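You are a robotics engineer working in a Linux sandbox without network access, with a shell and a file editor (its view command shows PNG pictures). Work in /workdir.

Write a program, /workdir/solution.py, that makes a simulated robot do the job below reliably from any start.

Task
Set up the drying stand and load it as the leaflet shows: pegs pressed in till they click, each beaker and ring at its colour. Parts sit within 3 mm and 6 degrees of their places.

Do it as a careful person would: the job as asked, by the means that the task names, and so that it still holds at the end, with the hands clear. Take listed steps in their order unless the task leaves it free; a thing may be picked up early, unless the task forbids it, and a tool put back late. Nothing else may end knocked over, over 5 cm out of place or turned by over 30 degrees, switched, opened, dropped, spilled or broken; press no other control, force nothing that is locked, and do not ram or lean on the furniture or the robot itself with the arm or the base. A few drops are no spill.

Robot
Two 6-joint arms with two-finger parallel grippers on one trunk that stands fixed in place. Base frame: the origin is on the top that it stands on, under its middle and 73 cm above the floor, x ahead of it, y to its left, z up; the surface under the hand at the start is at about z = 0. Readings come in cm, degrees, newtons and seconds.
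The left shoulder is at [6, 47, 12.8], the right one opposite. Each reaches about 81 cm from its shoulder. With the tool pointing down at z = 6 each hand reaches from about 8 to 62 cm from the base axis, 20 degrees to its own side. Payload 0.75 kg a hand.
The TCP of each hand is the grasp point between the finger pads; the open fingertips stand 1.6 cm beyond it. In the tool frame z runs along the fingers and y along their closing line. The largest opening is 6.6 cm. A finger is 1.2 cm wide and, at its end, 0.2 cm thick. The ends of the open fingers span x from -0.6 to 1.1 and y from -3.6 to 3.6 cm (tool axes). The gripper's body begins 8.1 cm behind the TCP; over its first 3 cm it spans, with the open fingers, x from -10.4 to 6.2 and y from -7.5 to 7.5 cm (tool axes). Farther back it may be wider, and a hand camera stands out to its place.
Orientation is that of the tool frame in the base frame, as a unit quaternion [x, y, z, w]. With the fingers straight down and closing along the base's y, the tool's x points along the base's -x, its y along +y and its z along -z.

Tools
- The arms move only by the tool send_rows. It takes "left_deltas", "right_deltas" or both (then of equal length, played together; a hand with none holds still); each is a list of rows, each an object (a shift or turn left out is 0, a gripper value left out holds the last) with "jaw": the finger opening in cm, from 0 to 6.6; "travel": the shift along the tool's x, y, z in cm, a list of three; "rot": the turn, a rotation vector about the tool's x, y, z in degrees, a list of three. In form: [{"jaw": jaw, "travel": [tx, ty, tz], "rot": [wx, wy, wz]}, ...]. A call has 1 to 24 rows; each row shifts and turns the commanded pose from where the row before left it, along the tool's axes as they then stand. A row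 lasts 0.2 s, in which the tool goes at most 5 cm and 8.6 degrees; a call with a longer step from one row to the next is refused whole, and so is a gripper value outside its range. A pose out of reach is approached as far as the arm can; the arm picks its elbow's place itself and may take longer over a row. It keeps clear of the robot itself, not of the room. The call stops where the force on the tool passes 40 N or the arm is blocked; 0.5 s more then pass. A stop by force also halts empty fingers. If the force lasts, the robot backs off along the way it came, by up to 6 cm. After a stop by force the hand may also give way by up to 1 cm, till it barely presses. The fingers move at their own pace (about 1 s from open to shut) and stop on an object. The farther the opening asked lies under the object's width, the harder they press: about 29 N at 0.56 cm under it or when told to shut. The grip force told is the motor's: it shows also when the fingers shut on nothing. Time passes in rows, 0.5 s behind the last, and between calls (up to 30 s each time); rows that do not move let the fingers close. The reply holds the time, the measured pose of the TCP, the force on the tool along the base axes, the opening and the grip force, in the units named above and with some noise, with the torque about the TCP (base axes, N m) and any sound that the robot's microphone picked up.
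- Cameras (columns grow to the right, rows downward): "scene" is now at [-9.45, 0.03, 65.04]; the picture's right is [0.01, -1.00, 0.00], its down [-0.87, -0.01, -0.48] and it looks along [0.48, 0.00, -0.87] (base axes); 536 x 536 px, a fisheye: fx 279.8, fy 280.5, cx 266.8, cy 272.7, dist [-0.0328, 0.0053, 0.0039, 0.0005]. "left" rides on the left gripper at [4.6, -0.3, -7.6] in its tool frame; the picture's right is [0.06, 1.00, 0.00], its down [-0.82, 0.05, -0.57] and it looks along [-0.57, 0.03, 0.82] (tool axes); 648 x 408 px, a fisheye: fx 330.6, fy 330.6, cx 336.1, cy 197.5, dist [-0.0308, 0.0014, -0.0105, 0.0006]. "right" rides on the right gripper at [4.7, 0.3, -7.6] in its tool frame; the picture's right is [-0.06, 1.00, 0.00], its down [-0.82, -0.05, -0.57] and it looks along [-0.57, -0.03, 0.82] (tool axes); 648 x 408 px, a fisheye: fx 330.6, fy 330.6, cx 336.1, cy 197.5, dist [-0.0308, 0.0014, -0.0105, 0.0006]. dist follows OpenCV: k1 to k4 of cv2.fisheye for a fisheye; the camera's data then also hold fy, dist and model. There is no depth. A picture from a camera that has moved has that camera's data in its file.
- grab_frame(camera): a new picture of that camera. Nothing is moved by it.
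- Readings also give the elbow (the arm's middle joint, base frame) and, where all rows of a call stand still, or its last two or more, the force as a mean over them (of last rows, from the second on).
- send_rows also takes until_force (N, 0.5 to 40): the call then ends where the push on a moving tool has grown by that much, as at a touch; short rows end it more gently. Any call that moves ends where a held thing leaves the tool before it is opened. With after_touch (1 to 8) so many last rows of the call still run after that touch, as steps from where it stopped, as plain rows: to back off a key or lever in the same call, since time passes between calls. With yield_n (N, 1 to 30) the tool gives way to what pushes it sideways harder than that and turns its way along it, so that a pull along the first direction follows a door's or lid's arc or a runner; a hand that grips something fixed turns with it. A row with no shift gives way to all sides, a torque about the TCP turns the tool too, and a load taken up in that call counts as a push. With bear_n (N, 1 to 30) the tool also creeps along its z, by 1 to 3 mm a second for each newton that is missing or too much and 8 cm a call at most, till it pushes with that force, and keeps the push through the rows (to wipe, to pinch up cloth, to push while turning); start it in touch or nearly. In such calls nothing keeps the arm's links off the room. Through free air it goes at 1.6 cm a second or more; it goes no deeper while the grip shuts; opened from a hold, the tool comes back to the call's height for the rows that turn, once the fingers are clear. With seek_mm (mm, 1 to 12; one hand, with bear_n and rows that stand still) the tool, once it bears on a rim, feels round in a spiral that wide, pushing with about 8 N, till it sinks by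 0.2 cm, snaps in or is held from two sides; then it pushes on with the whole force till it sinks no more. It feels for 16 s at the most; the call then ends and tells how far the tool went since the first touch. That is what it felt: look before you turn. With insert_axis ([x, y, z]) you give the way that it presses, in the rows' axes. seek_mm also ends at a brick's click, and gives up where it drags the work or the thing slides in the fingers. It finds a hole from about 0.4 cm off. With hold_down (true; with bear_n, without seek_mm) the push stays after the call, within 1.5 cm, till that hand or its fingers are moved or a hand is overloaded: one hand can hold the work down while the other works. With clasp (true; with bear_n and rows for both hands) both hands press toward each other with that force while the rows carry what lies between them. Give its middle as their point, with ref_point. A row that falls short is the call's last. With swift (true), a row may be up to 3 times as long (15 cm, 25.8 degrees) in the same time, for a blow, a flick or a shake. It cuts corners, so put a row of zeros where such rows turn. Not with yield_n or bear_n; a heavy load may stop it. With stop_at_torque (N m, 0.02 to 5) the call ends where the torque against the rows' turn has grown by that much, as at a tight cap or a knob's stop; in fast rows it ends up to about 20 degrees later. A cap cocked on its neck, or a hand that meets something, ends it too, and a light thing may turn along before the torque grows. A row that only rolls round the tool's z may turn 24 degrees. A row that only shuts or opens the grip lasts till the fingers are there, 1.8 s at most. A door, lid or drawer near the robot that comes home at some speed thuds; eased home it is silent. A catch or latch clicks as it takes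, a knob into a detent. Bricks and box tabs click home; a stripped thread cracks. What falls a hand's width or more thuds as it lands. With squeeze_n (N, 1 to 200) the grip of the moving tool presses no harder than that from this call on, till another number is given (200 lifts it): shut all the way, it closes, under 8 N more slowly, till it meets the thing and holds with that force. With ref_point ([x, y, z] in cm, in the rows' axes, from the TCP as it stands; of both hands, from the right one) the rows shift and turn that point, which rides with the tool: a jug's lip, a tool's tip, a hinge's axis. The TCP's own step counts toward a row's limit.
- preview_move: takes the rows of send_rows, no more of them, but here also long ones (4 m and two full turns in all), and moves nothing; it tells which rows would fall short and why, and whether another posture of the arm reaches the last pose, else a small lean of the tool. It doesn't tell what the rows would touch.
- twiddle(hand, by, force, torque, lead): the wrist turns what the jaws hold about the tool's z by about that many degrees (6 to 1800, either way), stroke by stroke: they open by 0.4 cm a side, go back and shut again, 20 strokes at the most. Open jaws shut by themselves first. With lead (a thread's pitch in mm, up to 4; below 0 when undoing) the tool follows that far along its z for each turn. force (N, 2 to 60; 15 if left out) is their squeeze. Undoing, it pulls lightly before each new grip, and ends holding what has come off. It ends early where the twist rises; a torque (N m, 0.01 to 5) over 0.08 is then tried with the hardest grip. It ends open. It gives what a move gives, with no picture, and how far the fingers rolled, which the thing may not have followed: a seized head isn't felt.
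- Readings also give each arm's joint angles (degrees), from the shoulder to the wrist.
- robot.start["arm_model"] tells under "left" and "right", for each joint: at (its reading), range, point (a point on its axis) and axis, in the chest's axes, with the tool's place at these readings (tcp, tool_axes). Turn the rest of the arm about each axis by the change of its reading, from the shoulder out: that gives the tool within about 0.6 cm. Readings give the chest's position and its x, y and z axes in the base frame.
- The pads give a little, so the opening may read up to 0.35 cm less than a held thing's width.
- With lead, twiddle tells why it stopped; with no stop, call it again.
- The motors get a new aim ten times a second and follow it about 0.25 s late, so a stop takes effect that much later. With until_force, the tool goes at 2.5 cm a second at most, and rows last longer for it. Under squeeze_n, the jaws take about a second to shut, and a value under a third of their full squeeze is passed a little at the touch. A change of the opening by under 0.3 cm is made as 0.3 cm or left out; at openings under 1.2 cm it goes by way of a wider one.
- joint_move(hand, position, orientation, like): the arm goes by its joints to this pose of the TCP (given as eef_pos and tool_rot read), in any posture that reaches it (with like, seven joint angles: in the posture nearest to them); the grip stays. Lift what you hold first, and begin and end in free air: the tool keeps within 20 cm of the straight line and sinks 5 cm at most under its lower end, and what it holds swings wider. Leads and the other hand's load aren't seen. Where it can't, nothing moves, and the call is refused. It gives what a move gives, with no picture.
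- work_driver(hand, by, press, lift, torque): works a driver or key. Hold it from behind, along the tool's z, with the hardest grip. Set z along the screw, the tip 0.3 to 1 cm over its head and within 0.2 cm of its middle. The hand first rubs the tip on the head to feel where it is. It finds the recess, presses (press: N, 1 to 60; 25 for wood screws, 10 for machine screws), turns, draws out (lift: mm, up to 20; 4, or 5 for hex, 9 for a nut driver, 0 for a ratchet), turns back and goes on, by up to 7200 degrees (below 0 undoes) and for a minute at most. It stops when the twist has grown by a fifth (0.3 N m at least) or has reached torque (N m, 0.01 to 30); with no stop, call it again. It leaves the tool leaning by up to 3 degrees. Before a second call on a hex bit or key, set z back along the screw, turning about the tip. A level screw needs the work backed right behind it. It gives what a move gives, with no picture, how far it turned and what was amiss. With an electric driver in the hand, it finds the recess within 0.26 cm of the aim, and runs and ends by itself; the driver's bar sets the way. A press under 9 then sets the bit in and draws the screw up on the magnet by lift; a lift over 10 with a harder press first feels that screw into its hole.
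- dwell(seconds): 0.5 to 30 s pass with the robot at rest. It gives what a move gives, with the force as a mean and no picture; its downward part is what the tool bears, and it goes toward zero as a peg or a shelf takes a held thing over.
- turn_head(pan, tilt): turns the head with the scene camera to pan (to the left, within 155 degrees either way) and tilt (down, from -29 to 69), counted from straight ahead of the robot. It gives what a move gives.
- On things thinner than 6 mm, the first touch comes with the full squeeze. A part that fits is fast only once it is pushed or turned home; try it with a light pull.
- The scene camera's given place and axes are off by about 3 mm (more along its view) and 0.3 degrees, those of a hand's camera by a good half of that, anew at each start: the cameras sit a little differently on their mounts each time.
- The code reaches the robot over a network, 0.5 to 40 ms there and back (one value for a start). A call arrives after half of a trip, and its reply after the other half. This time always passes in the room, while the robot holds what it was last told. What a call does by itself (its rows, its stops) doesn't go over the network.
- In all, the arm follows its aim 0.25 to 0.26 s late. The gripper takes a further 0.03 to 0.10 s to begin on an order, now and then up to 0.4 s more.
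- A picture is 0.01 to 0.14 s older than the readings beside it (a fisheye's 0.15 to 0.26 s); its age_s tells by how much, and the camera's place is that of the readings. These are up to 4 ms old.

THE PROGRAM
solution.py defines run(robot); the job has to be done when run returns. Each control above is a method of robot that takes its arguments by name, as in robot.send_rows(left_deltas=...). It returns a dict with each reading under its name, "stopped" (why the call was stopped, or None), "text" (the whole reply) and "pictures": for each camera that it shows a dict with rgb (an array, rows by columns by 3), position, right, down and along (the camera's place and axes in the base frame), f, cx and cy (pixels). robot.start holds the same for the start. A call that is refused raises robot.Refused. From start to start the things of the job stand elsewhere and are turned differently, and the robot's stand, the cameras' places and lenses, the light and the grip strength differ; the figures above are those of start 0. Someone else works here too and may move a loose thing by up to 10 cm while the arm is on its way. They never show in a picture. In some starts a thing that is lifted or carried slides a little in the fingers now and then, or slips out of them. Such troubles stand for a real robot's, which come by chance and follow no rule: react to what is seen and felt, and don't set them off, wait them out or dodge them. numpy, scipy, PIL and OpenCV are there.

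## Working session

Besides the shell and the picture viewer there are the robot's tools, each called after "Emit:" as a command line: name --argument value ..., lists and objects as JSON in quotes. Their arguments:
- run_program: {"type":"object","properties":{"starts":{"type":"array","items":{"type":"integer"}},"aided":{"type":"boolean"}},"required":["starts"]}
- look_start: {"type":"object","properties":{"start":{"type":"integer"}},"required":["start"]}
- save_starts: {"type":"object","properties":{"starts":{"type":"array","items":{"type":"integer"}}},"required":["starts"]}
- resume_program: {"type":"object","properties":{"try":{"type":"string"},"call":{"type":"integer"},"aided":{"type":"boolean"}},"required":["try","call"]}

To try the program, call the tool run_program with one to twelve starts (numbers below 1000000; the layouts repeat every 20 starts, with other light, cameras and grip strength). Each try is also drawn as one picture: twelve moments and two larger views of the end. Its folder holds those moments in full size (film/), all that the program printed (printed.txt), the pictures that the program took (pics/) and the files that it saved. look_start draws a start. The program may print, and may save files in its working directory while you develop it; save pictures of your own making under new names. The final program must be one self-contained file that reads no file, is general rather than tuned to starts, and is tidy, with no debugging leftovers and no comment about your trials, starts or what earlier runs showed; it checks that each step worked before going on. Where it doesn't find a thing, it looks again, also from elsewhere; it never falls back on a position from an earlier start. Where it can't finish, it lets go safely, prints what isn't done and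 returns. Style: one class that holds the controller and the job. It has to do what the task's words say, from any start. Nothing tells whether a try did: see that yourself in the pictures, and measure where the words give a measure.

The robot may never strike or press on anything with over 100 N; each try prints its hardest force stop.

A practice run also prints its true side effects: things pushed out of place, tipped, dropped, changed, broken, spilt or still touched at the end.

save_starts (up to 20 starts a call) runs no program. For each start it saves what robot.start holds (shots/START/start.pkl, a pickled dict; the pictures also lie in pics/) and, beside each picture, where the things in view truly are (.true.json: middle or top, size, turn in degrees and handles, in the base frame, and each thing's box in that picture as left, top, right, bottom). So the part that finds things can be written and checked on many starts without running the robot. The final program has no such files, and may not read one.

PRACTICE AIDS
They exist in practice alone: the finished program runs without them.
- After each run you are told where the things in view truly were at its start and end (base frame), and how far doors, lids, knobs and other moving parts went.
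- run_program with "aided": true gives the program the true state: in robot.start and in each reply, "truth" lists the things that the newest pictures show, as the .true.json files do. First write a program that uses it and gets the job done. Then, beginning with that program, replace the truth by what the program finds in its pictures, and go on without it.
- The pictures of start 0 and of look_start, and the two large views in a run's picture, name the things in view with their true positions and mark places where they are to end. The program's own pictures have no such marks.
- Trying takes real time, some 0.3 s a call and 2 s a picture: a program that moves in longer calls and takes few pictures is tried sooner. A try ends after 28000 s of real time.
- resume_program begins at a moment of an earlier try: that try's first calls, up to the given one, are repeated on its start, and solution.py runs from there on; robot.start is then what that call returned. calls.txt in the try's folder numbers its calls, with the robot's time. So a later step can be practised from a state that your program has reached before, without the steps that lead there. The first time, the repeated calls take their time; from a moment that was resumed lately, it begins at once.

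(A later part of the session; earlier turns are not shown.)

Emit:
run_program --starts '[41,44,45,47,48,49,51,53]' --aided true

```text
start 41: the program ran to its end; ended at 758 s after 738 calls; force stops 0; side effects: none; picture: runs/014_start41/film.png
truly, at the start (base frame, cm): stone drying stand base middle [30.5, 1.2, 2.7], turned -25.0 degrees; pink beaker middle [37.4, 20.2, 4.6], turned -90.0 degrees; pink beaker ring middle [28.9, 27.7, 1.5], turned -90.0 degrees; yellow beaker middle [37.3, 35.4, 4.6], turned -90.0 degrees; yellow beaker ring middle [28.9, 20.5, 1.5], turned -90.0 degrees; blue beaker middle [37.3, 27.8, 4.6], turned -90.0 degrees; blue beaker ring middle [28.9, 34.9, 1.5], turned -90.0 degrees; small green brush middle [25.5, -28.5, 6.8], turned -86.0 degrees; long drying peg middle [38.1, -21.1, 4.8], turned -86.0 degrees; short drying peg middle [32.1, -21.6, 3.6], turned -86.0 degrees; long drying peg middle [38.5, -27.6, 4.8], turned -86.0 degrees; short drying peg middle [32.5, -28.0, 3.6], turned -86.0 degrees; long drying peg middle [39.0, -34.1, 4.8], turned -86.0 degrees; short drying peg middle [33.0, -34.5, 3.6], turned -86.0 degrees; teal peg tray middle [32.5, -28.0, 1.7], turned -86.0 degrees; white beaker tray middle [33.1, 27.7, 0.7], turned -90.0 degrees
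truly, at the end (base frame, cm): stone drying stand base middle [27.3, -0.4, 2.7], turned -38.0 degrees; pink beaker middle [21.4, 8.4, 5.9], turned -127.0 degrees; pink beaker ring middle [17.1, 2.9, 2.8], turned -36.0 degrees; yellow beaker middle [27.4, 3.8, 5.9], turned -137.0 degrees; yellow beaker ring middle [23.2, -1.6, 2.8], turned -17.0 degrees; blue beaker middle [33.4, -0.5, 5.9], turned -112.0 degrees; blue beaker ring middle [29.1, -6.2, 2.8], turned -50.0 degrees; small green brush middle [20.5, -12.3, 6.1], turned 158.0 degrees; short drying peg middle [23.0, -1.8, 3.7], turned -82.0 degrees; short drying peg middle [29.0, -6.4, 3.7], turned -79.0 degrees; short drying peg middle [17.0, 2.9, 3.7], turned -51.0 degrees; teal peg tray middle [32.0, -28.4, 1.7], turned -86.0 degrees; white beaker tray middle [33.1, 27.7, 0.7], turned -90.0 degrees; yellow t-shirt middle [38.3, 53.5, 1.1], its own corners (two of the hem, then the upper outer ends) [[49.3, 56.3, 1.3], [49.2, 48.7, 0.8], [41.3, 46.9, 0.9], [41.3, 59.8, 1.1]], the middle of its top edge [49.5, 54.0, 0.9], 28% lying open
Setback: the brush did not go into its place
Setback: the stand has shifted
Setback: the brush did not go into its place
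Setback: something is in the way of the right hand
Setback: the stand has shifted
Setback: the brush did not go into its place
Setback: something is in the way of the right hand
Setback: the stand was not where it had been
Setback: the stand was not where it had been
Setback: the stand was not where it had been
Setback: the stand was not where it had been
Setback: the stand was not where it had been
Setback: the brush did not go into its place
Setback: the brush did not go into its place
Giving up: the brush could not be brought to its place
Not in its place: pink beaker, blue beaker, pink ring, yellow ring, blue ring, brush
The try took 1355 s, cpu 40 s

start 44: the program ran to its end; ended at 612 s after 579 calls; force stops 0; side effects: none; picture: runs/014_start44/film.png
truly, at the start (base frame, cm): stone drying stand base middle [31.3, -0.7, 2.7], turned -149.0 degrees; pink beaker middle [37.9, 19.7, 4.6], turned -88.0 degrees; pink beaker ring middle [29.2, 27.1, 1.5], turned -88.0 degrees; yellow beaker middle [37.4, 34.9, 4.6], turned -88.0 degrees; yellow beaker ring middle [29.5, 19.9, 1.5], turned -88.0 degrees; blue beaker middle [37.6, 27.3, 4.6], turned -88.0 degrees; blue beaker ring middle [29.0, 34.3, 1.5], turned -88.0 degrees; small green brush middle [25.5, -27.7, 6.8], turned -94.0 degrees; long drying peg middle [38.9, -22.1, 4.8], turned -94.0 degrees; short drying peg middle [32.9, -21.7, 3.6], turned -94.0 degrees; long drying peg middle [38.5, -28.6, 4.8], turned -94.0 degrees; short drying peg middle [32.5, -28.2, 3.6], turned -94.0 degrees; long drying peg middle [38.1, -35.0, 4.8], turned -94.0 degrees; short drying peg middle [32.1, -34.7, 3.6], turned -94.0 degrees; teal peg tray middle [32.5, -28.2, 1.7], turned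 -94.0 degrees; white beaker tray middle [33.4, 27.2, 0.7], turned -88.0 degrees
truly, at the end (base frame, cm): stone drying stand base middle [31.3, -0.7, 2.7], turned -149.0 degrees; pink beaker middle [41.6, 1.8, 5.9], turned -137.0 degrees; pink beaker ring middle [38.1, 7.8, 2.8], turned -43.0 degrees; yellow beaker middle [35.2, -2.2, 5.9], turned -159.0 degrees; yellow beaker ring middle [31.6, 3.9, 2.8], turned -57.0 degrees; blue beaker middle [28.6, -6.0, 5.9], turned -98.0 degrees; blue beaker ring middle [25.0, -0.1, 2.8], turned -98.0 degrees; small green brush middle [21.6, -6.5, 8.1], turned -48.0 degrees; short drying peg middle [31.6, 3.9, 3.7], turned -112.0 degrees; short drying peg middle [25.0, 0.0, 3.7], turned -58.0 degrees; short drying peg middle [38.1, 7.8, 3.7], turned -86.0 degrees; teal peg tray middle [31.9, -28.7, 1.7], turned -94.0 degrees; white beaker tray middle [33.4, 27.2, 0.7], turned -88.0 degrees; yellow t-shirt middle [38.3, 53.5, 1.1], its own corners (two of the hem, then the upper outer ends) [[49.3, 56.3, 1.3], [49.2, 48.7, 0.8], [41.3, 46.9, 0.9], [41.3, 59.8, 1.1]], the middle of its top edge [49.5, 54.0, 0.9], 28% lying open
Setback: the short peg did not go into its place
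Setback: the fingers missed the pink ring
Setback: the pink ring was not where it had been
The drying stand is set up and loaded.
The try took 925 s, cpu 28 s

start 45: the program ran to its end; ended at 601 s after 567 calls; force stops 0; side effects: none; picture: runs/014_start45/film.png
truly, at the start (base frame, cm): stone drying stand base middle [34.8, -4.5, 2.7], turned -174.0 degrees; pink beaker middle [37.7, 21.2, 4.6], turned -88.0 degrees; pink beaker ring middle [29.0, 28.4, 1.5], turned -88.0 degrees; yellow beaker middle [37.1, 36.3, 4.6], turned -88.0 degrees; yellow beaker ring middle [29.3, 21.2, 1.5], turned -88.0 degrees; blue beaker middle [37.4, 28.7, 4.6], turned -88.0 degrees; blue beaker ring middle [28.8, 35.6, 1.5], turned -88.0 degrees; small green brush middle [25.8, -27.5, 6.8], turned -97.0 degrees; long drying peg middle [39.4, -22.5, 4.8], turned -97.0 degrees; short drying peg middle [33.5, -21.8, 3.6], turned -97.0 degrees; long drying peg middle [38.7, -29.0, 4.8], turned -97.0 degrees; short drying peg middle [32.7, -28.3, 3.6], turned -97.0 degrees; long drying peg middle [37.9, -35.4, 4.8], turned -97.0 degrees; short drying peg middle [32.0, -34.7, 3.6], turned -97.0 degrees; teal peg tray middle [32.7, -28.3, 1.7], turned -97.0 degrees; white beaker tray middle [33.2, 28.6, 0.7], turned -88.0 degrees
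truly, at the end (base frame, cm): stone drying stand base middle [34.8, -4.5, 2.7], turned -174.0 degrees; pink beaker middle [45.3, -6.5, 5.9], turned 9.0 degrees; pink beaker ring middle [44.6, 0.3, 2.8], turned -90.0 degrees; yellow beaker middle [37.8, -7.4, 5.9], turned -103.0 degrees; yellow beaker ring middle [37.1, -0.4, 2.8], turned -81.0 degrees; blue beaker middle [30.2, -8.1, 5.9], turned -172.0 degrees; blue beaker ring middle [29.4, -1.4, 2.8], turned -118.0 degrees; small green brush middle [23.6, -5.8, 8.1], turned 62.0 degrees; short drying peg middle [37.0, -0.4, 3.7], turned -107.0 degrees; short drying peg middle [29.4, -1.3, 3.7], turned -75.0 degrees; short drying peg middle [44.6, 0.4, 3.7], turned -109.0 degrees; teal peg tray middle [32.0, -28.7, 1.7], turned -97.0 degrees; white beaker tray middle [33.2, 28.6, 0.7], turned -88.0 degrees; yellow t-shirt middle [38.3, 53.5, 1.1], its own corners (two of the hem, then the upper outer ends) [[49.3, 56.3, 1.3], [49.2, 48.7, 0.8], [41.3, 46.9, 0.9], [41.2, 59.8, 1.1]], the middle of its top edge [49.5, 54.0, 0.9], 28% lying open
Setback: the blue beaker has shifted
The drying stand is set up and loaded.
The try took 861 s, cpu 27 s

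start 47: the program ran to its end; ended at 565 s after 507 calls; force stops 0; side effects: none; picture: runs/014_start47/film.png
truly, at the start (base frame, cm): stone drying stand base middle [30.1, -1.4, 2.7], turned 143.0 degrees; pink beaker middle [39.1, 20.4, 4.6], turned -90.0 degrees; pink beaker ring middle [30.7, 28.0, 1.5], turned -90.0 degrees; yellow beaker middle [39.1, 35.6, 4.6], turned -90.0 degrees; yellow beaker ring middle [30.7, 20.8, 1.5], turned -90.0 degrees; blue beaker middle [39.1, 28.0, 4.6], turned -90.0 degrees; blue beaker ring middle [30.7, 35.2, 1.5], turned -90.0 degrees; small green brush middle [27.0, -28.5, 6.8], turned -90.0 degrees; long drying peg middle [40.0, -22.0, 4.8], turned -90.0 degrees; short drying peg middle [34.0, -22.0, 3.6], turned -90.0 degrees; long drying peg middle [40.0, -28.5, 4.8], turned -90.0 degrees; short drying peg middle [34.0, -28.5, 3.6], turned -90.0 degrees; long drying peg middle [40.0, -35.0, 4.8], turned -90.0 degrees; short drying peg middle [34.0, -35.0, 3.6], turned -90.0 degrees; teal peg tray middle [34.0, -28.5, 1.7], turned -90.0 degrees; white beaker tray middle [34.9, 28.0, 0.7], turned -90.0 degrees
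truly, at the end (base frame, cm): stone drying stand base middle [30.1, -1.4, 2.7], turned 143.0 degrees; pink beaker middle [36.4, -10.2, 5.9], turned 123.0 degrees; pink beaker ring middle [40.6, -4.6, 2.8], turned -126.0 degrees; yellow beaker middle [30.2, -5.6, 5.9], turned -117.0 degrees; yellow beaker ring middle [34.4, 0.0, 2.8], turned -117.0 degrees; blue beaker middle [24.1, -0.9, 5.9], turned -138.0 degrees; blue beaker ring middle [28.4, 4.6, 2.8], turned -168.0 degrees; small green brush middle [21.1, 5.4, 8.1], turned 33.0 degrees; short drying peg middle [28.3, 4.6, 3.7], turned -42.0 degrees; short drying peg middle [40.5, -4.4, 3.7], turned -50.0 degrees; short drying peg middle [34.4, 0.1, 3.7], turned -40.0 degrees; teal peg tray middle [33.5, -28.7, 1.7], turned -90.0 degrees; white beaker tray middle [34.9, 28.0, 0.7], turned -90.0 degrees; yellow t-shirt middle [38.3, 53.5, 1.1], its own corners (two of the hem, then the upper outer ends) [[49.3, 56.3, 1.3], [49.2, 48.7, 0.8], [41.3, 46.9, 0.9], [41.3, 59.8, 1.1]], the middle of its top edge [49.5, 54.0, 0.9], 28% lying open
The drying stand is set up and loaded.
The try took 794 s, cpu 33 s

start 48: the program ran to its end; ended at 616 s after 544 calls; force stops 0; side effects: none; picture: runs/014_start48/film.png
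truly, at the start (base frame, cm): stone drying stand base middle [31.3, 4.6, 2.7], turned 165.0 degrees; pink beaker middle [37.3, 21.7, 4.6], turned -90.0 degrees; pink beaker ring middle [28.8, 29.2, 1.5], turned -90.0 degrees; yellow beaker middle [37.2, 36.9, 4.6], turned -90.0 degrees; yellow beaker ring middle [28.9, 22.0, 1.5], turned -90.0 degrees; blue beaker middle [37.2, 29.3, 4.6], turned -90.0 degrees; blue beaker ring middle [28.8, 36.4, 1.5], turned -90.0 degrees; small green brush middle [25.4, -27.2, 6.8], turned -96.0 degrees; long drying peg middle [39.0, -22.2, 4.8], turned -96.0 degrees; short drying peg middle [33.0, -21.5, 3.6], turned -96.0 degrees; long drying peg middle [38.3, -28.6, 4.8], turned -96.0 degrees; short drying peg middle [32.3, -28.0, 3.6], turned -96.0 degrees; long drying peg middle [37.5, -35.1, 4.8], turned -96.0 degrees; short drying peg middle [31.6, -34.4, 3.6], turned -96.0 degrees; white beaker tray middle [33.0, 29.3, 0.7], turned -90.0 degrees; teal peg tray middle [32.3, -28.0, 1.7], turned -96.0 degrees
truly, at the end (base frame, cm): stone drying stand base middle [31.3, 4.6, 2.7], turned 165.0 degrees; pink beaker middle [40.4, -1.1, 5.9], turned -96.0 degrees; pink beaker ring middle [42.2, 5.7, 2.8], turned -114.0 degrees; yellow beaker middle [33.0, 0.9, 5.9], turned -127.0 degrees; yellow beaker ring middle [34.9, 7.7, 2.8], turned -94.0 degrees; blue beaker middle [25.7, 2.8, 5.9], turned -106.0 degrees; blue beaker ring middle [27.5, 9.6, 2.8], turned -114.0 degrees; small green brush middle [20.4, 7.5, 8.1], turned 132.0 degrees; short drying peg middle [42.2, 5.7, 3.7], turned -90.0 degrees; short drying peg middle [34.8, 7.6, 3.7], turned 133.0 degrees; short drying peg middle [27.5, 9.6, 3.7], turned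 -80.0 degrees; white beaker tray middle [33.0, 29.3, 0.7], turned -90.0 degrees; teal peg tray middle [31.8, -28.1, 1.7], turned -96.0 degrees; yellow t-shirt middle [38.3, 53.5, 1.1], its own corners (two of the hem, then the upper outer ends) [[49.3, 56.3, 1.3], [49.2, 48.7, 0.8], [41.3, 46.9, 0.9], [41.2, 59.8, 1.1]], the middle of its top edge [49.5, 54.0, 0.9], 28% lying open
Setback: the short peg lay badly in the fingers
The drying stand is set up and loaded.
The try took 879 s, cpu 27 s

start 49: the program ran to its end; ended at 730 s after 609 calls; force stops 0; side effects: none; picture: runs/014_start49/film.png
truly, at the start (base frame, cm): stone drying stand base middle [31.3, -3.4, 2.7], turned -14.0 degrees; pink beaker middle [37.0, 20.5, 4.6], turned -96.0 degrees; pink beaker ring middle [29.5, 28.9, 1.5], turned -96.0 degrees; yellow beaker middle [38.7, 35.6, 4.6], turned -96.0 degrees; yellow beaker ring middle [28.7, 21.8, 1.5], turned -96.0 degrees; blue beaker middle [37.8, 28.0, 4.6], turned -96.0 degrees; blue beaker ring middle [30.3, 36.1, 1.5], turned -96.0 degrees; small green brush middle [26.5, -28.3, 6.8], turned -88.0 degrees; long drying peg middle [39.2, -21.4, 4.8], turned -88.0 degrees; short drying peg middle [33.2, -21.6, 3.6], turned -88.0 degrees; long drying peg middle [39.4, -27.9, 4.8], turned -88.0 degrees; short drying peg middle [33.4, -28.1, 3.6], turned -88.0 degrees; long drying peg middle [39.7, -34.4, 4.8], turned -88.0 degrees; short drying peg middle [33.7, -34.6, 3.6], turned -88.0 degrees; teal peg tray middle [33.4, -28.1, 1.7], turned -88.0 degrees; white beaker tray middle [33.7, 28.5, 0.7], turned -96.0 degrees
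truly, at the end (base frame, cm): stone drying stand base middle [31.3, -3.4, 2.7], turned -14.0 degrees; pink beaker middle [22.2, 2.0, 5.9], turned -119.0 degrees; pink beaker ring middle [20.5, -4.7, 2.8], turned -141.0 degrees; yellow beaker middle [29.5, 0.3, 5.9], turned -130.0 degrees; yellow beaker ring middle [27.9, -6.5, 2.8], turned -129.0 degrees; blue beaker middle [36.9, -1.5, 5.9], turned -88.0 degrees; blue beaker ring middle [35.2, -8.3, 2.8], turned -161.0 degrees; small green brush middle [14.3, -11.0, 2.0], turned -17.0 degrees; short drying peg middle [20.5, -4.7, 3.7], turned -65.0 degrees; short drying peg middle [35.2, -8.3, 3.7], turned -84.0 degrees; short drying peg middle [27.9, -6.5, 3.7], turned -45.0 degrees; teal peg tray middle [32.8, -28.4, 1.7], turned -88.0 degrees; white beaker tray middle [33.7, 28.5, 0.7], turned -96.0 degrees; yellow t-shirt middle [38.3, 53.5, 1.1], its own corners (two of the hem, then the upper outer ends) [[49.3, 56.3, 1.3], [49.2, 48.7, 0.8], [41.3, 46.9, 0.9], [41.3, 59.8, 1.1]], the middle of its top edge [49.5, 54.0, 0.9], 28% lying open
Setback: the stand was not where it had been
Setback: the stand was not where it had been
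Setback: the stand was not where it had been
Setback: the stand was not where it had been
Setback: the stand was not where it had been
Setback: the stand was not where it had been
Setback: the stand was not where it had been
Setback: the stand was not where it had been
Setback: the stand was not where it had been
Setback: the stand was not where it had been
Setback: the stand was not where it had been
Setback: the stand was not where it had been
Setback: the stand was not where it had been
Setback: the stand was not where it had been
Giving up: the brush could not be brought to its place
Not in its place: brush
The try took 1005 s, cpu 57 s

start 51: the program ran to its end; ended at 558 s after 507 calls; force stops 0; side effects: none; picture: runs/014_start51/film.png
truly, at the start (base frame, cm): stone drying stand base middle [31.7, -3.3, 2.7], turned -171.0 degrees; pink beaker middle [37.3, 19.0, 4.6], turned -96.0 degrees; pink beaker ring middle [29.7, 27.4, 1.5], turned -96.0 degrees; yellow beaker middle [38.8, 34.1, 4.6], turned -96.0 degrees; yellow beaker ring middle [29.0, 20.3, 1.5], turned -96.0 degrees; blue beaker middle [38.1, 26.6, 4.6], turned -96.0 degrees; blue beaker ring middle [30.5, 34.6, 1.5], turned -96.0 degrees; small green brush middle [25.3, -29.1, 6.8], turned -85.0 degrees; long drying peg middle [37.7, -21.5, 4.8], turned -85.0 degrees; short drying peg middle [31.7, -22.0, 3.6], turned -85.0 degrees; long drying peg middle [38.2, -28.0, 4.8], turned -85.0 degrees; short drying peg middle [32.2, -28.5, 3.6], turned -85.0 degrees; long drying peg middle [38.8, -34.5, 4.8], turned -85.0 degrees; short drying peg middle [32.8, -35.0, 3.6], turned -85.0 degrees; white beaker tray middle [33.9, 27.0, 0.7], turned -96.0 degrees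; teal peg tray middle [32.2, -28.5, 1.7], turned -85.0 degrees
truly, at the end (base frame, cm): stone drying stand base middle [31.7, -3.3, 2.7], turned -171.0 degrees; pink beaker middle [42.2, -4.8, 5.9], turned -37.0 degrees; pink beaker ring middle [41.2, 2.0, 2.8], turned -96.0 degrees; yellow beaker middle [34.7, -6.1, 5.9], turned -177.0 degrees; yellow beaker ring middle [33.6, 0.8, 2.8], turned -76.0 degrees; blue beaker middle [27.3, -7.2, 5.9], turned -108.0 degrees; blue beaker ring middle [26.1, -0.4, 2.8], turned -117.0 degrees; small green brush middle [20.5, -5.1, 8.1], turned -40.0 degrees; short drying peg middle [33.6, 0.9, 3.7], turned -74.0 degrees; short drying peg middle [26.1, -0.4, 3.7], turned -49.0 degrees; short drying peg middle [41.1, 2.2, 3.7], turned -16.0 degrees; teal peg tray middle [31.4, -29.0, 1.7], turned -85.0 degrees; white beaker tray middle [33.9, 27.0, 0.7], turned -96.0 degrees; yellow t-shirt middle [38.3, 53.5, 1.1], its own corners (two of the hem, then the upper outer ends) [[49.3, 56.3, 1.3], [49.2, 48.7, 0.8], [41.3, 46.9, 0.9], [41.2, 59.8, 1.1]], the middle of its top edge [49.5, 54.0, 0.9], 28% lying open
Setback: the short peg did not go into its place
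The drying stand is set up and loaded.
The try took 761 s, cpu 26 s

start 53: the program ran to its end; ended at 851 s after 793 calls; force stops 0; side effects: none; picture: runs/014_start53/film.png
truly, at the start (base frame, cm): stone drying stand base middle [28.8, -2.6, 2.7], turned -161.0 degrees; pink beaker middle [38.3, 20.6, 4.6], turned -86.0 degrees; pink beaker ring middle [29.4, 27.5, 1.5], turned -86.0 degrees; yellow beaker middle [37.2, 35.7, 4.6], turned -86.0 degrees; yellow beaker ring middle [29.9, 20.4, 1.5], turned -86.0 degrees; blue beaker middle [37.8, 28.2, 4.6], turned -86.0 degrees; blue beaker ring middle [28.9, 34.7, 1.5], turned -86.0 degrees; small green brush middle [27.0, -28.5, 6.8], turned -90.0 degrees; long drying peg middle [40.0, -22.0, 4.8], turned -90.0 degrees; short drying peg middle [34.0, -22.0, 3.6], turned -90.0 degrees; long drying peg middle [40.0, -28.5, 4.8], turned -90.0 degrees; short drying peg middle [34.0, -28.5, 3.6], turned -90.0 degrees; long drying peg middle [40.0, -35.0, 4.8], turned -90.0 degrees; short drying peg middle [34.0, -35.0, 3.6], turned -90.0 degrees; teal peg tray middle [34.0, -28.5, 1.7], turned -90.0 degrees; white beaker tray middle [33.6, 27.9, 0.7], turned -86.0 degrees
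truly, at the end (base frame, cm): stone drying stand base middle [28.8, -2.9, 2.7], turned -160.0 degrees; pink beaker middle [39.5, -2.5, 5.9], turned -65.0 degrees; pink beaker ring middle [37.2, 4.2, 2.8], turned -86.0 degrees; yellow beaker middle [32.4, -5.0, 5.9], turned -166.0 degrees; yellow beaker ring middle [29.8, 1.6, 2.8], turned -76.0 degrees; blue beaker middle [25.2, -7.4, 5.9], turned -107.0 degrees; blue beaker ring middle [22.9, -0.8, 2.8], turned -114.0 degrees; small green brush middle [15.8, 2.2, 2.1], turned 21.0 degrees; short drying peg middle [37.1, 4.2, 3.7], turned -94.0 degrees; short drying peg middle [22.8, -1.0, 3.7], turned -62.0 degrees; short drying peg middle [29.9, 1.6, 3.7], turned -34.0 degrees; white beaker tray middle [33.6, 27.9, 0.7], turned -86.0 degrees; teal peg tray middle [33.5, -28.8, 1.7], turned -90.0 degrees; yellow t-shirt middle [38.3, 53.5, 1.1], its own corners (two of the hem, then the upper outer ends) [[49.3, 56.3, 1.3], [49.2, 48.7, 0.8], [41.3, 46.9, 0.9], [41.3, 59.8, 1.1]], the middle of its top edge [49.5, 54.0, 0.9], 28% lying open
Setback: the brush did not go into its place
Setback: the brush did not go into its place
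Setback: the brush did not go into its place
Setback: the brush did not go into its place
Setback: the brush did not go into its place
Setback: the brush did not go into its place
Setback: the brush did not go into its place
Setback: the brush did not go into its place
Setback: the brush did not go into its place
Setback: the brush did not go into its place
Setback: the brush did not go into its place
Setback: the brush has shifted
Setback: the brush has shifted
Giving up: the brush could not be brought to its place
Not in its place: brush
The try took 1435 s, cpu 81 s
```

```bash
cd /workdir; for s in 41 49 53; do echo "== $s"; awk '/PICK brush/{f=1} f' runs/014_start$s/dbg.txt | head -42 | cut -c1-130; done
```

```text
== 41
PICK brush right 35 4.1
[483 right]
   sight brush 1.00 29 [ 2.54 -1.31 -2.34 -0.3  -0.02  0.  ]
   glide [-0.27 -1.96  0.45] [4.8, 9.0, -2.3]
   creep 10.8 [-0.21 -1.57  1.11] [4.8, 9.0, -2.3] 0.0
   creep 9.8 [-0.28 -0.53  0.39] [5.0, 10.0, -2.8] 0.0
   creep 6.5 [-0.17  0.23 -0.15] [4.8, 9.0, -2.7] 0.0
   creep 4.0 [-0.33  0.37 -0.23] [4.3, 9.0, -3.2] 0.0
   creep 0.6 [-0.57  0.1  -0.02] [5.2, 9.1, -2.8] 0.0
   gripped 1.15 29.9
   (state 489 )
   glide [0.61 1.06 0.66] [1.1, 2.1, -6.2]
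[491 right]
   hold brush 1.00 61 [-0.3   0.54  0.82 -0.19  0.18 -0.  ] 1.15
[494 right]
   hold brush 0.97 56 [ 0.78 -0.26 -0.02  0.24  0.96  0.  ] 1.15
   sight stand 1.00 33 [ 0.09 -0.34 -0.04 -0.02  0.04  0.08]
   glide [-0.38  0.12  3.58] [9.5, 12.1, -2.0]
   creep 2.9 [-0.19  0.48  0.  ] [9.5, 12.1, -2.0] 0.0
   creep 3.1 [-0.91 -0.19  0.  ] [7.7, 10.0, -0.8] 0.0
   creep 1.1 [-0.35  0.21  0.  ] [7.9, 9.7, -0.6] 0.0
[498 right]
   hold brush 1.00 48 [ 0.65 -0.19  0.17  0.16  0.23 -0.  ] 1.15
   sight stand 1.00 38 [ 0.04  0.21  0.04 -0.01  0.03  0.04]
   creep 37.8 [-0.63 -0.06  0.  ] [7.9, 9.7, -0.6] 0.0
   creep 37.2 [-1.17 -0.16  0.  ] [6.9, 8.4, 0.1] 0.0
   creep 36.3 [ 0.48 -1.28  0.  ] [5.4, 7.5, -0.2] 0.0
   creep 35.0 [ 1.   -0.07  0.  ] [6.7, 8.0, -0.4] 0.0
   creep 34.1 [ 0.7  -0.13  0.  ] [5.8, 8.3, 0.1] 0.0
   creep 34.0 [ 0.08 -0.16  0.  ] [4.0, 6.0, 1.1] 0.0
   creep 32.3 [-0.32 -0.08  0.  ] [3.4, 4.3, 1.8] 0.0
   creep 31.6 [-0.42 -0.13  0.  ] [1.4, 3.1, 3.9] 0.0
   creep 30.4 [-1.14 -0.9   0.  ] [0.4, 0.1, 5.2] 1.6
   creep 30.0 [-1.52 -1.32  0.  ] [1.9, 3.2, 4.7] 0.4
   creep 29.7 [-1.74 -1.4   0.  ] [3.0, 3.4, 5.4] 0.9
   creep 28.9 [-2.13 -1.31  0.  ] [7.1, 7.5, 5.0] 1.3
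   creep 26.6 [-1.79 -0.17  0.  ] [9.5, 10.1, 3.9] 0.0
   creep 22.9 [-0.04  1.82  0.  ] [8.3, 8.2, 2.3] 0.0
   creep 22.7 [0.11 2.02 0.  ] [6.6, 5.4, 2.5] 0.0
   creep 22.7 [0.1  2.03 0.  ] [3.5, 3.5, 3.1] 0.0
   creep 22.6 [0.15 1.94 0.  ] [0.9, -4.4, 2.3] 0.0
   creep 21.1 [0.21 1.46 0.  ] [-1.9, -4.7, 3.5] 0.0
== 49
PICK brush right 35 4.3
[478 right]
   sight brush 1.00 28 [ 0.84 -1.06 -1.35 -0.08  0.01  0.  ]
   glide [-0.81 -0.34 -1.48] [6.8, 9.5, -2.4]
   creep 11.5 [-0.8   0.48 -0.25] [6.8, 9.5, -2.4] 0.0
   creep 9.6 [-0.25  0.55 -0.36] [6.9, 9.3, -2.7] 0.0
   creep 6.9 [ 0.52  0.49 -0.39] [6.5, 8.8, -3.1] 0.0
   creep 6.0 [-0.69  0.32 -0.16] [4.1, 6.9, -1.0] 0.0
   creep 2.5 [ 0.42  0.61 -0.47] [5.7, 7.9, -2.3] 0.0
   creep 1.4 [ 0.01 -0.28  0.19] [3.8, 6.7, -0.1] 0.0
   gripped 1.17 33.0
   (state 485 )
   glide [ 0.27  0.34 -0.88] [0.1, 1.0, -6.8]
[487 right]
   hold brush 1.00 61 [ 1.23  0.12  0.52 -0.06 -0.47  0.  ] 1.17
[490 right]
   hold brush 1.00 55 [ 1.05  0.13 -0.46  0.32  0.49 -0.  ] 1.17
   sight stand 0.59 19 [ 0.17 -0.28 -0.03 -0.01  0.01 -0.05]
   glide [-1.06 -1.12 -0.47] [2.8, 2.2, 3.2]
   creep 7.0 [-1.35 -1.24  0.  ] [2.8, 2.2, 3.2] 0.0
   creep 4.8 [-0.88 -0.33  0.  ] [3.5, 3.7, 4.2] 0.5
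   creep 4.0 [-0.46 -0.77  0.  ] [2.1, 2.4, 3.3] 0.0
   creep 2.8 [ 0.01 -0.45  0.  ] [2.7, 1.4, 3.8] 0.0
   creep 0.3 [ 0.31 -0.17  0.  ] [2.2, 1.3, 3.8] 0.0
[496 right]
   hold brush 1.00 44 [ 0.43 -0.12 -0.07  0.03  0.04 -0.  ] 1.17
   sight stand 0.53 20 [ 0.15  0.05  0.02  0.    0.   -0.05]
   search stand 0.00 0 None
[498 right]
   sight stand 0.91 133 [-0.46  0.33 -0.43  0.03 -0.01  0.18]
   sight pink beaker 1.00 62 [ 0.06 -0.42  0.1   0.16  0.5   0.  ]
   sight yellow beaker 1.00 28 [ 1.52 -1.86 -0.06  0.27  0.27 -0.  ]
   sight yellow ring 0.86 25 [-0.01  0.66  0.45  0.09  0.05  0.  ]
   sight blue ring 0.72 29 [ 0.25  0.28 -0.62  0.22 -0.27  0.  ]
Setback: the stand was not where it had been
   (state 499 )
   (state 499 )
[500 right]
   hold brush 0.81 50 [-1.37  0.58  0.19 -0.02 -0.65  0.  ] 1.17
[502 right]
   hold brush 1.00 60 [ 0.32 -0.48 -0.25  0.05  0.92 -0.  ] 1.17
   sight stand 0.46 11 [ 0.72 -0.55 -0.02 -0.   -0.01  0.05]
== 53
PICK brush right 40 4.9
[464 right]
   sight brush 1.00 32 [-1.74 -6.76 -1.92  0.02 -0.24  0.  ]
   glide [-1.79 -0.12 -0.76] [9.3, 4.6, -2.6]
   creep 11.7 [-0.72 -0.37  0.55] [9.3, 4.6, -2.6] 0.0
   creep 10.2 [-0.56 -0.15  0.44] [10.0, 4.8, -2.1] 0.0
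   creep 6.7 [-0.44 -0.61  0.28] [8.7, 3.0, -2.8] 0.0
   creep 4.9 [ 0.26  0.03 -0.21] [9.6, 4.0, -2.4] 0.0
   creep 1.2 [ 0.3   0.17 -0.23] [8.6, 4.2, -2.6] 0.0
   gripped 1.13 28.5
   (state 470 )
   glide [ 0.78 -0.14  1.27] [2.1, 0.7, -8.4]
[472 right]
   hold brush 1.00 63 [ 0.97  2.71  1.28  0.42 -0.29 -0.  ] 1.13
[475 right]
   hold brush 0.89 57 [ 0.    0.43 -0.16 -0.44 -0.06  0.  ] 1.13
   sight stand 0.83 58 [ 0.2  -0.01  0.55 -0.02  0.07  0.16]
   glide [ 0.93 -0.21  1.01] [0.5, 13.6, -0.6]
   creep 5.5 [0.38 0.2  0.  ] [0.5, 13.6, -0.6] 0.0
   creep 4.7 [ 0.03 -0.46  0.  ] [0.5, 11.8, -0.2] 0.0
   creep 2.0 [-0.57 -0.49  0.  ] [-0.2, 7.6, 0.6] 0.0
   creep 0.5 [-0.51  0.28  0.  ] [0.2, 9.6, 1.3] 0.0
[480 right]
   hold brush 0.93 52 [-0.18 -0.58  0.29 -0.25  0.16 -0.  ] 1.13
   sight stand 0.80 61 [ 0.13 -0.96  0.04 -0.04 -0.11  0.1 ]
   creep 37.0 [-1.24  1.4   0.  ] [0.2, 9.6, 1.3] 0.0
   creep 36.6 [-0.86  0.92  0.  ] [0.1, 5.8, 0.5] 0.0
   creep 36.6 [-0.82  0.83  0.  ] [-0.5, -0.6, 0.9] 0.0
   creep 36.3 [-0.75  0.3   0.  ] [0.0, -1.8, 1.3] 0.0
   creep 36.0 [ 0.15 -1.02  0.  ] [0.7, -1.8, 2.1] 0.0
   creep 34.3 [-0.02 -1.46  0.  ] [0.4, 2.1, 4.3] 1.7
   creep 32.4 [ 0.   -0.15  0.  ] [0.5, 2.0, 3.0] 0.0
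   creep 31.4 [-0.07 -0.02  0.  ] [0.1, 5.8, 8.4] 3.1
   creep 31.4 [-0.38 -0.26  0.  ] [-0.4, 8.0, 11.8] 6.2
   creep 31.3 [-1.54 -1.7   0.  ] [-0.8, 7.2, 16.5] 9.3
   creep 31.3 [-1.77 -1.72  0.  ] [-0.7, 8.3, 18.0] 0.9
   creep 30.9 [-2.36 -1.1   0.  ] [0.9, 8.2, 18.6] 1.8
   creep 30.9 [-2.47 -0.61  0.  ] [0.5, 9.5, 18.2] 2.6
   creep 31.0 [-2.97 -0.06  0.  ] [0.8, 9.2, 20.0] 3.5
   creep 31.0 [-2.95 -0.04  0.  ] [1.9, 5.9, 20.0] 4.4
   creep 31.0 [-2.83  0.12  0.  ] [3.4, 7.7, 20.4] 5.3
   creep 30.9 [-2.46  0.34  0.  ] [3.4, 6.8, 21.8] 6.2
```

```bash
cd /workdir; SC=1 COLS=2 python3 showfit.py 014_start53 475 480; cp v/a.png v/1.png; SC=1 COLS=2 python3 showfit.py 014_start49 490 496; cp v/a.png v/2.png;  SC=1 COLS=2 python3 showfit.py 014_start41 494 498; python3 -c "
import cv2,numpy as np
cv2.imwrite('v/a.png',np.vstack([cv2.imread('v/%s.png'%n) for n in ('1','2','a')]))"; awk '/PICK brush/{f=1} f' runs/014_start41/dbg.txt | sed -n 43,62p | cut -c1-130
```

```text
   creep 19.9 [0.28 1.44 0.  ] [-3.6, -6.5, 2.4] 0.0
   creep 17.6 [0.19 1.18 0.  ] [-3.6, -7.5, 3.0] 0.0
   creep 16.3 [-0.4   1.23  0.  ] [-3.4, -6.2, 1.2] 0.0
   creep 14.6 [-0.13  0.9   0.  ] [-3.4, -6.6, 1.8] 0.0
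   creep 12.3 [-0.3   0.76  0.  ] [-2.5, -7.4, 4.5] 1.0
   creep 10.1 [-0.74  0.78  0.  ] [-3.1, -8.0, 4.7] 1.1
   creep 8.9 [-0.84  0.23  0.  ] [-1.0, -5.0, 6.0] 0.8
   creep 8.3 [-1.01 -0.5   0.  ] [1.2, -2.4, 6.7] 1.1
   creep 7.4 [-1.41 -0.82  0.  ] [1.1, -2.4, 6.9] 1.8
   creep 7.1 [-1.59 -1.14  0.  ] [3.8, 1.0, 6.7] 0.5
   creep 7.0 [-1.92 -1.46  0.  ] [5.7, 2.6, 7.6] 0.9
   creep 6.8 [-2.21 -1.8   0.  ] [7.5, 5.7, 8.0] 1.3
   creep 6.7 [-2.45 -2.05  0.  ] [10.8, 9.3, 7.7] 1.8
   creep 6.7 [-2.8  -2.31  0.  ] [16.5, 15.0, 5.5] 2.2
   creep 6.7 [-2.78 -0.48  0.  ] [16.9, 15.9, 5.4] 2.7
   creep 6.9 [-2.29  0.37  0.  ] [17.6, 15.2, 6.4] 3.1
   creep 7.0 [-2.15  0.73  0.  ] [18.0, 14.4, 6.7] 3.5
   creep 7.3 [-2.16  1.11  0.  ] [17.4, 15.8, 7.4] 4.0
   creep 7.2 [-2.22  1.17  0.  ] [18.0, 15.3, 7.7] 4.4
   creep 7.2 [-2.32  1.06  0.  ] [17.8, 13.8, 7.9] 4.9
```

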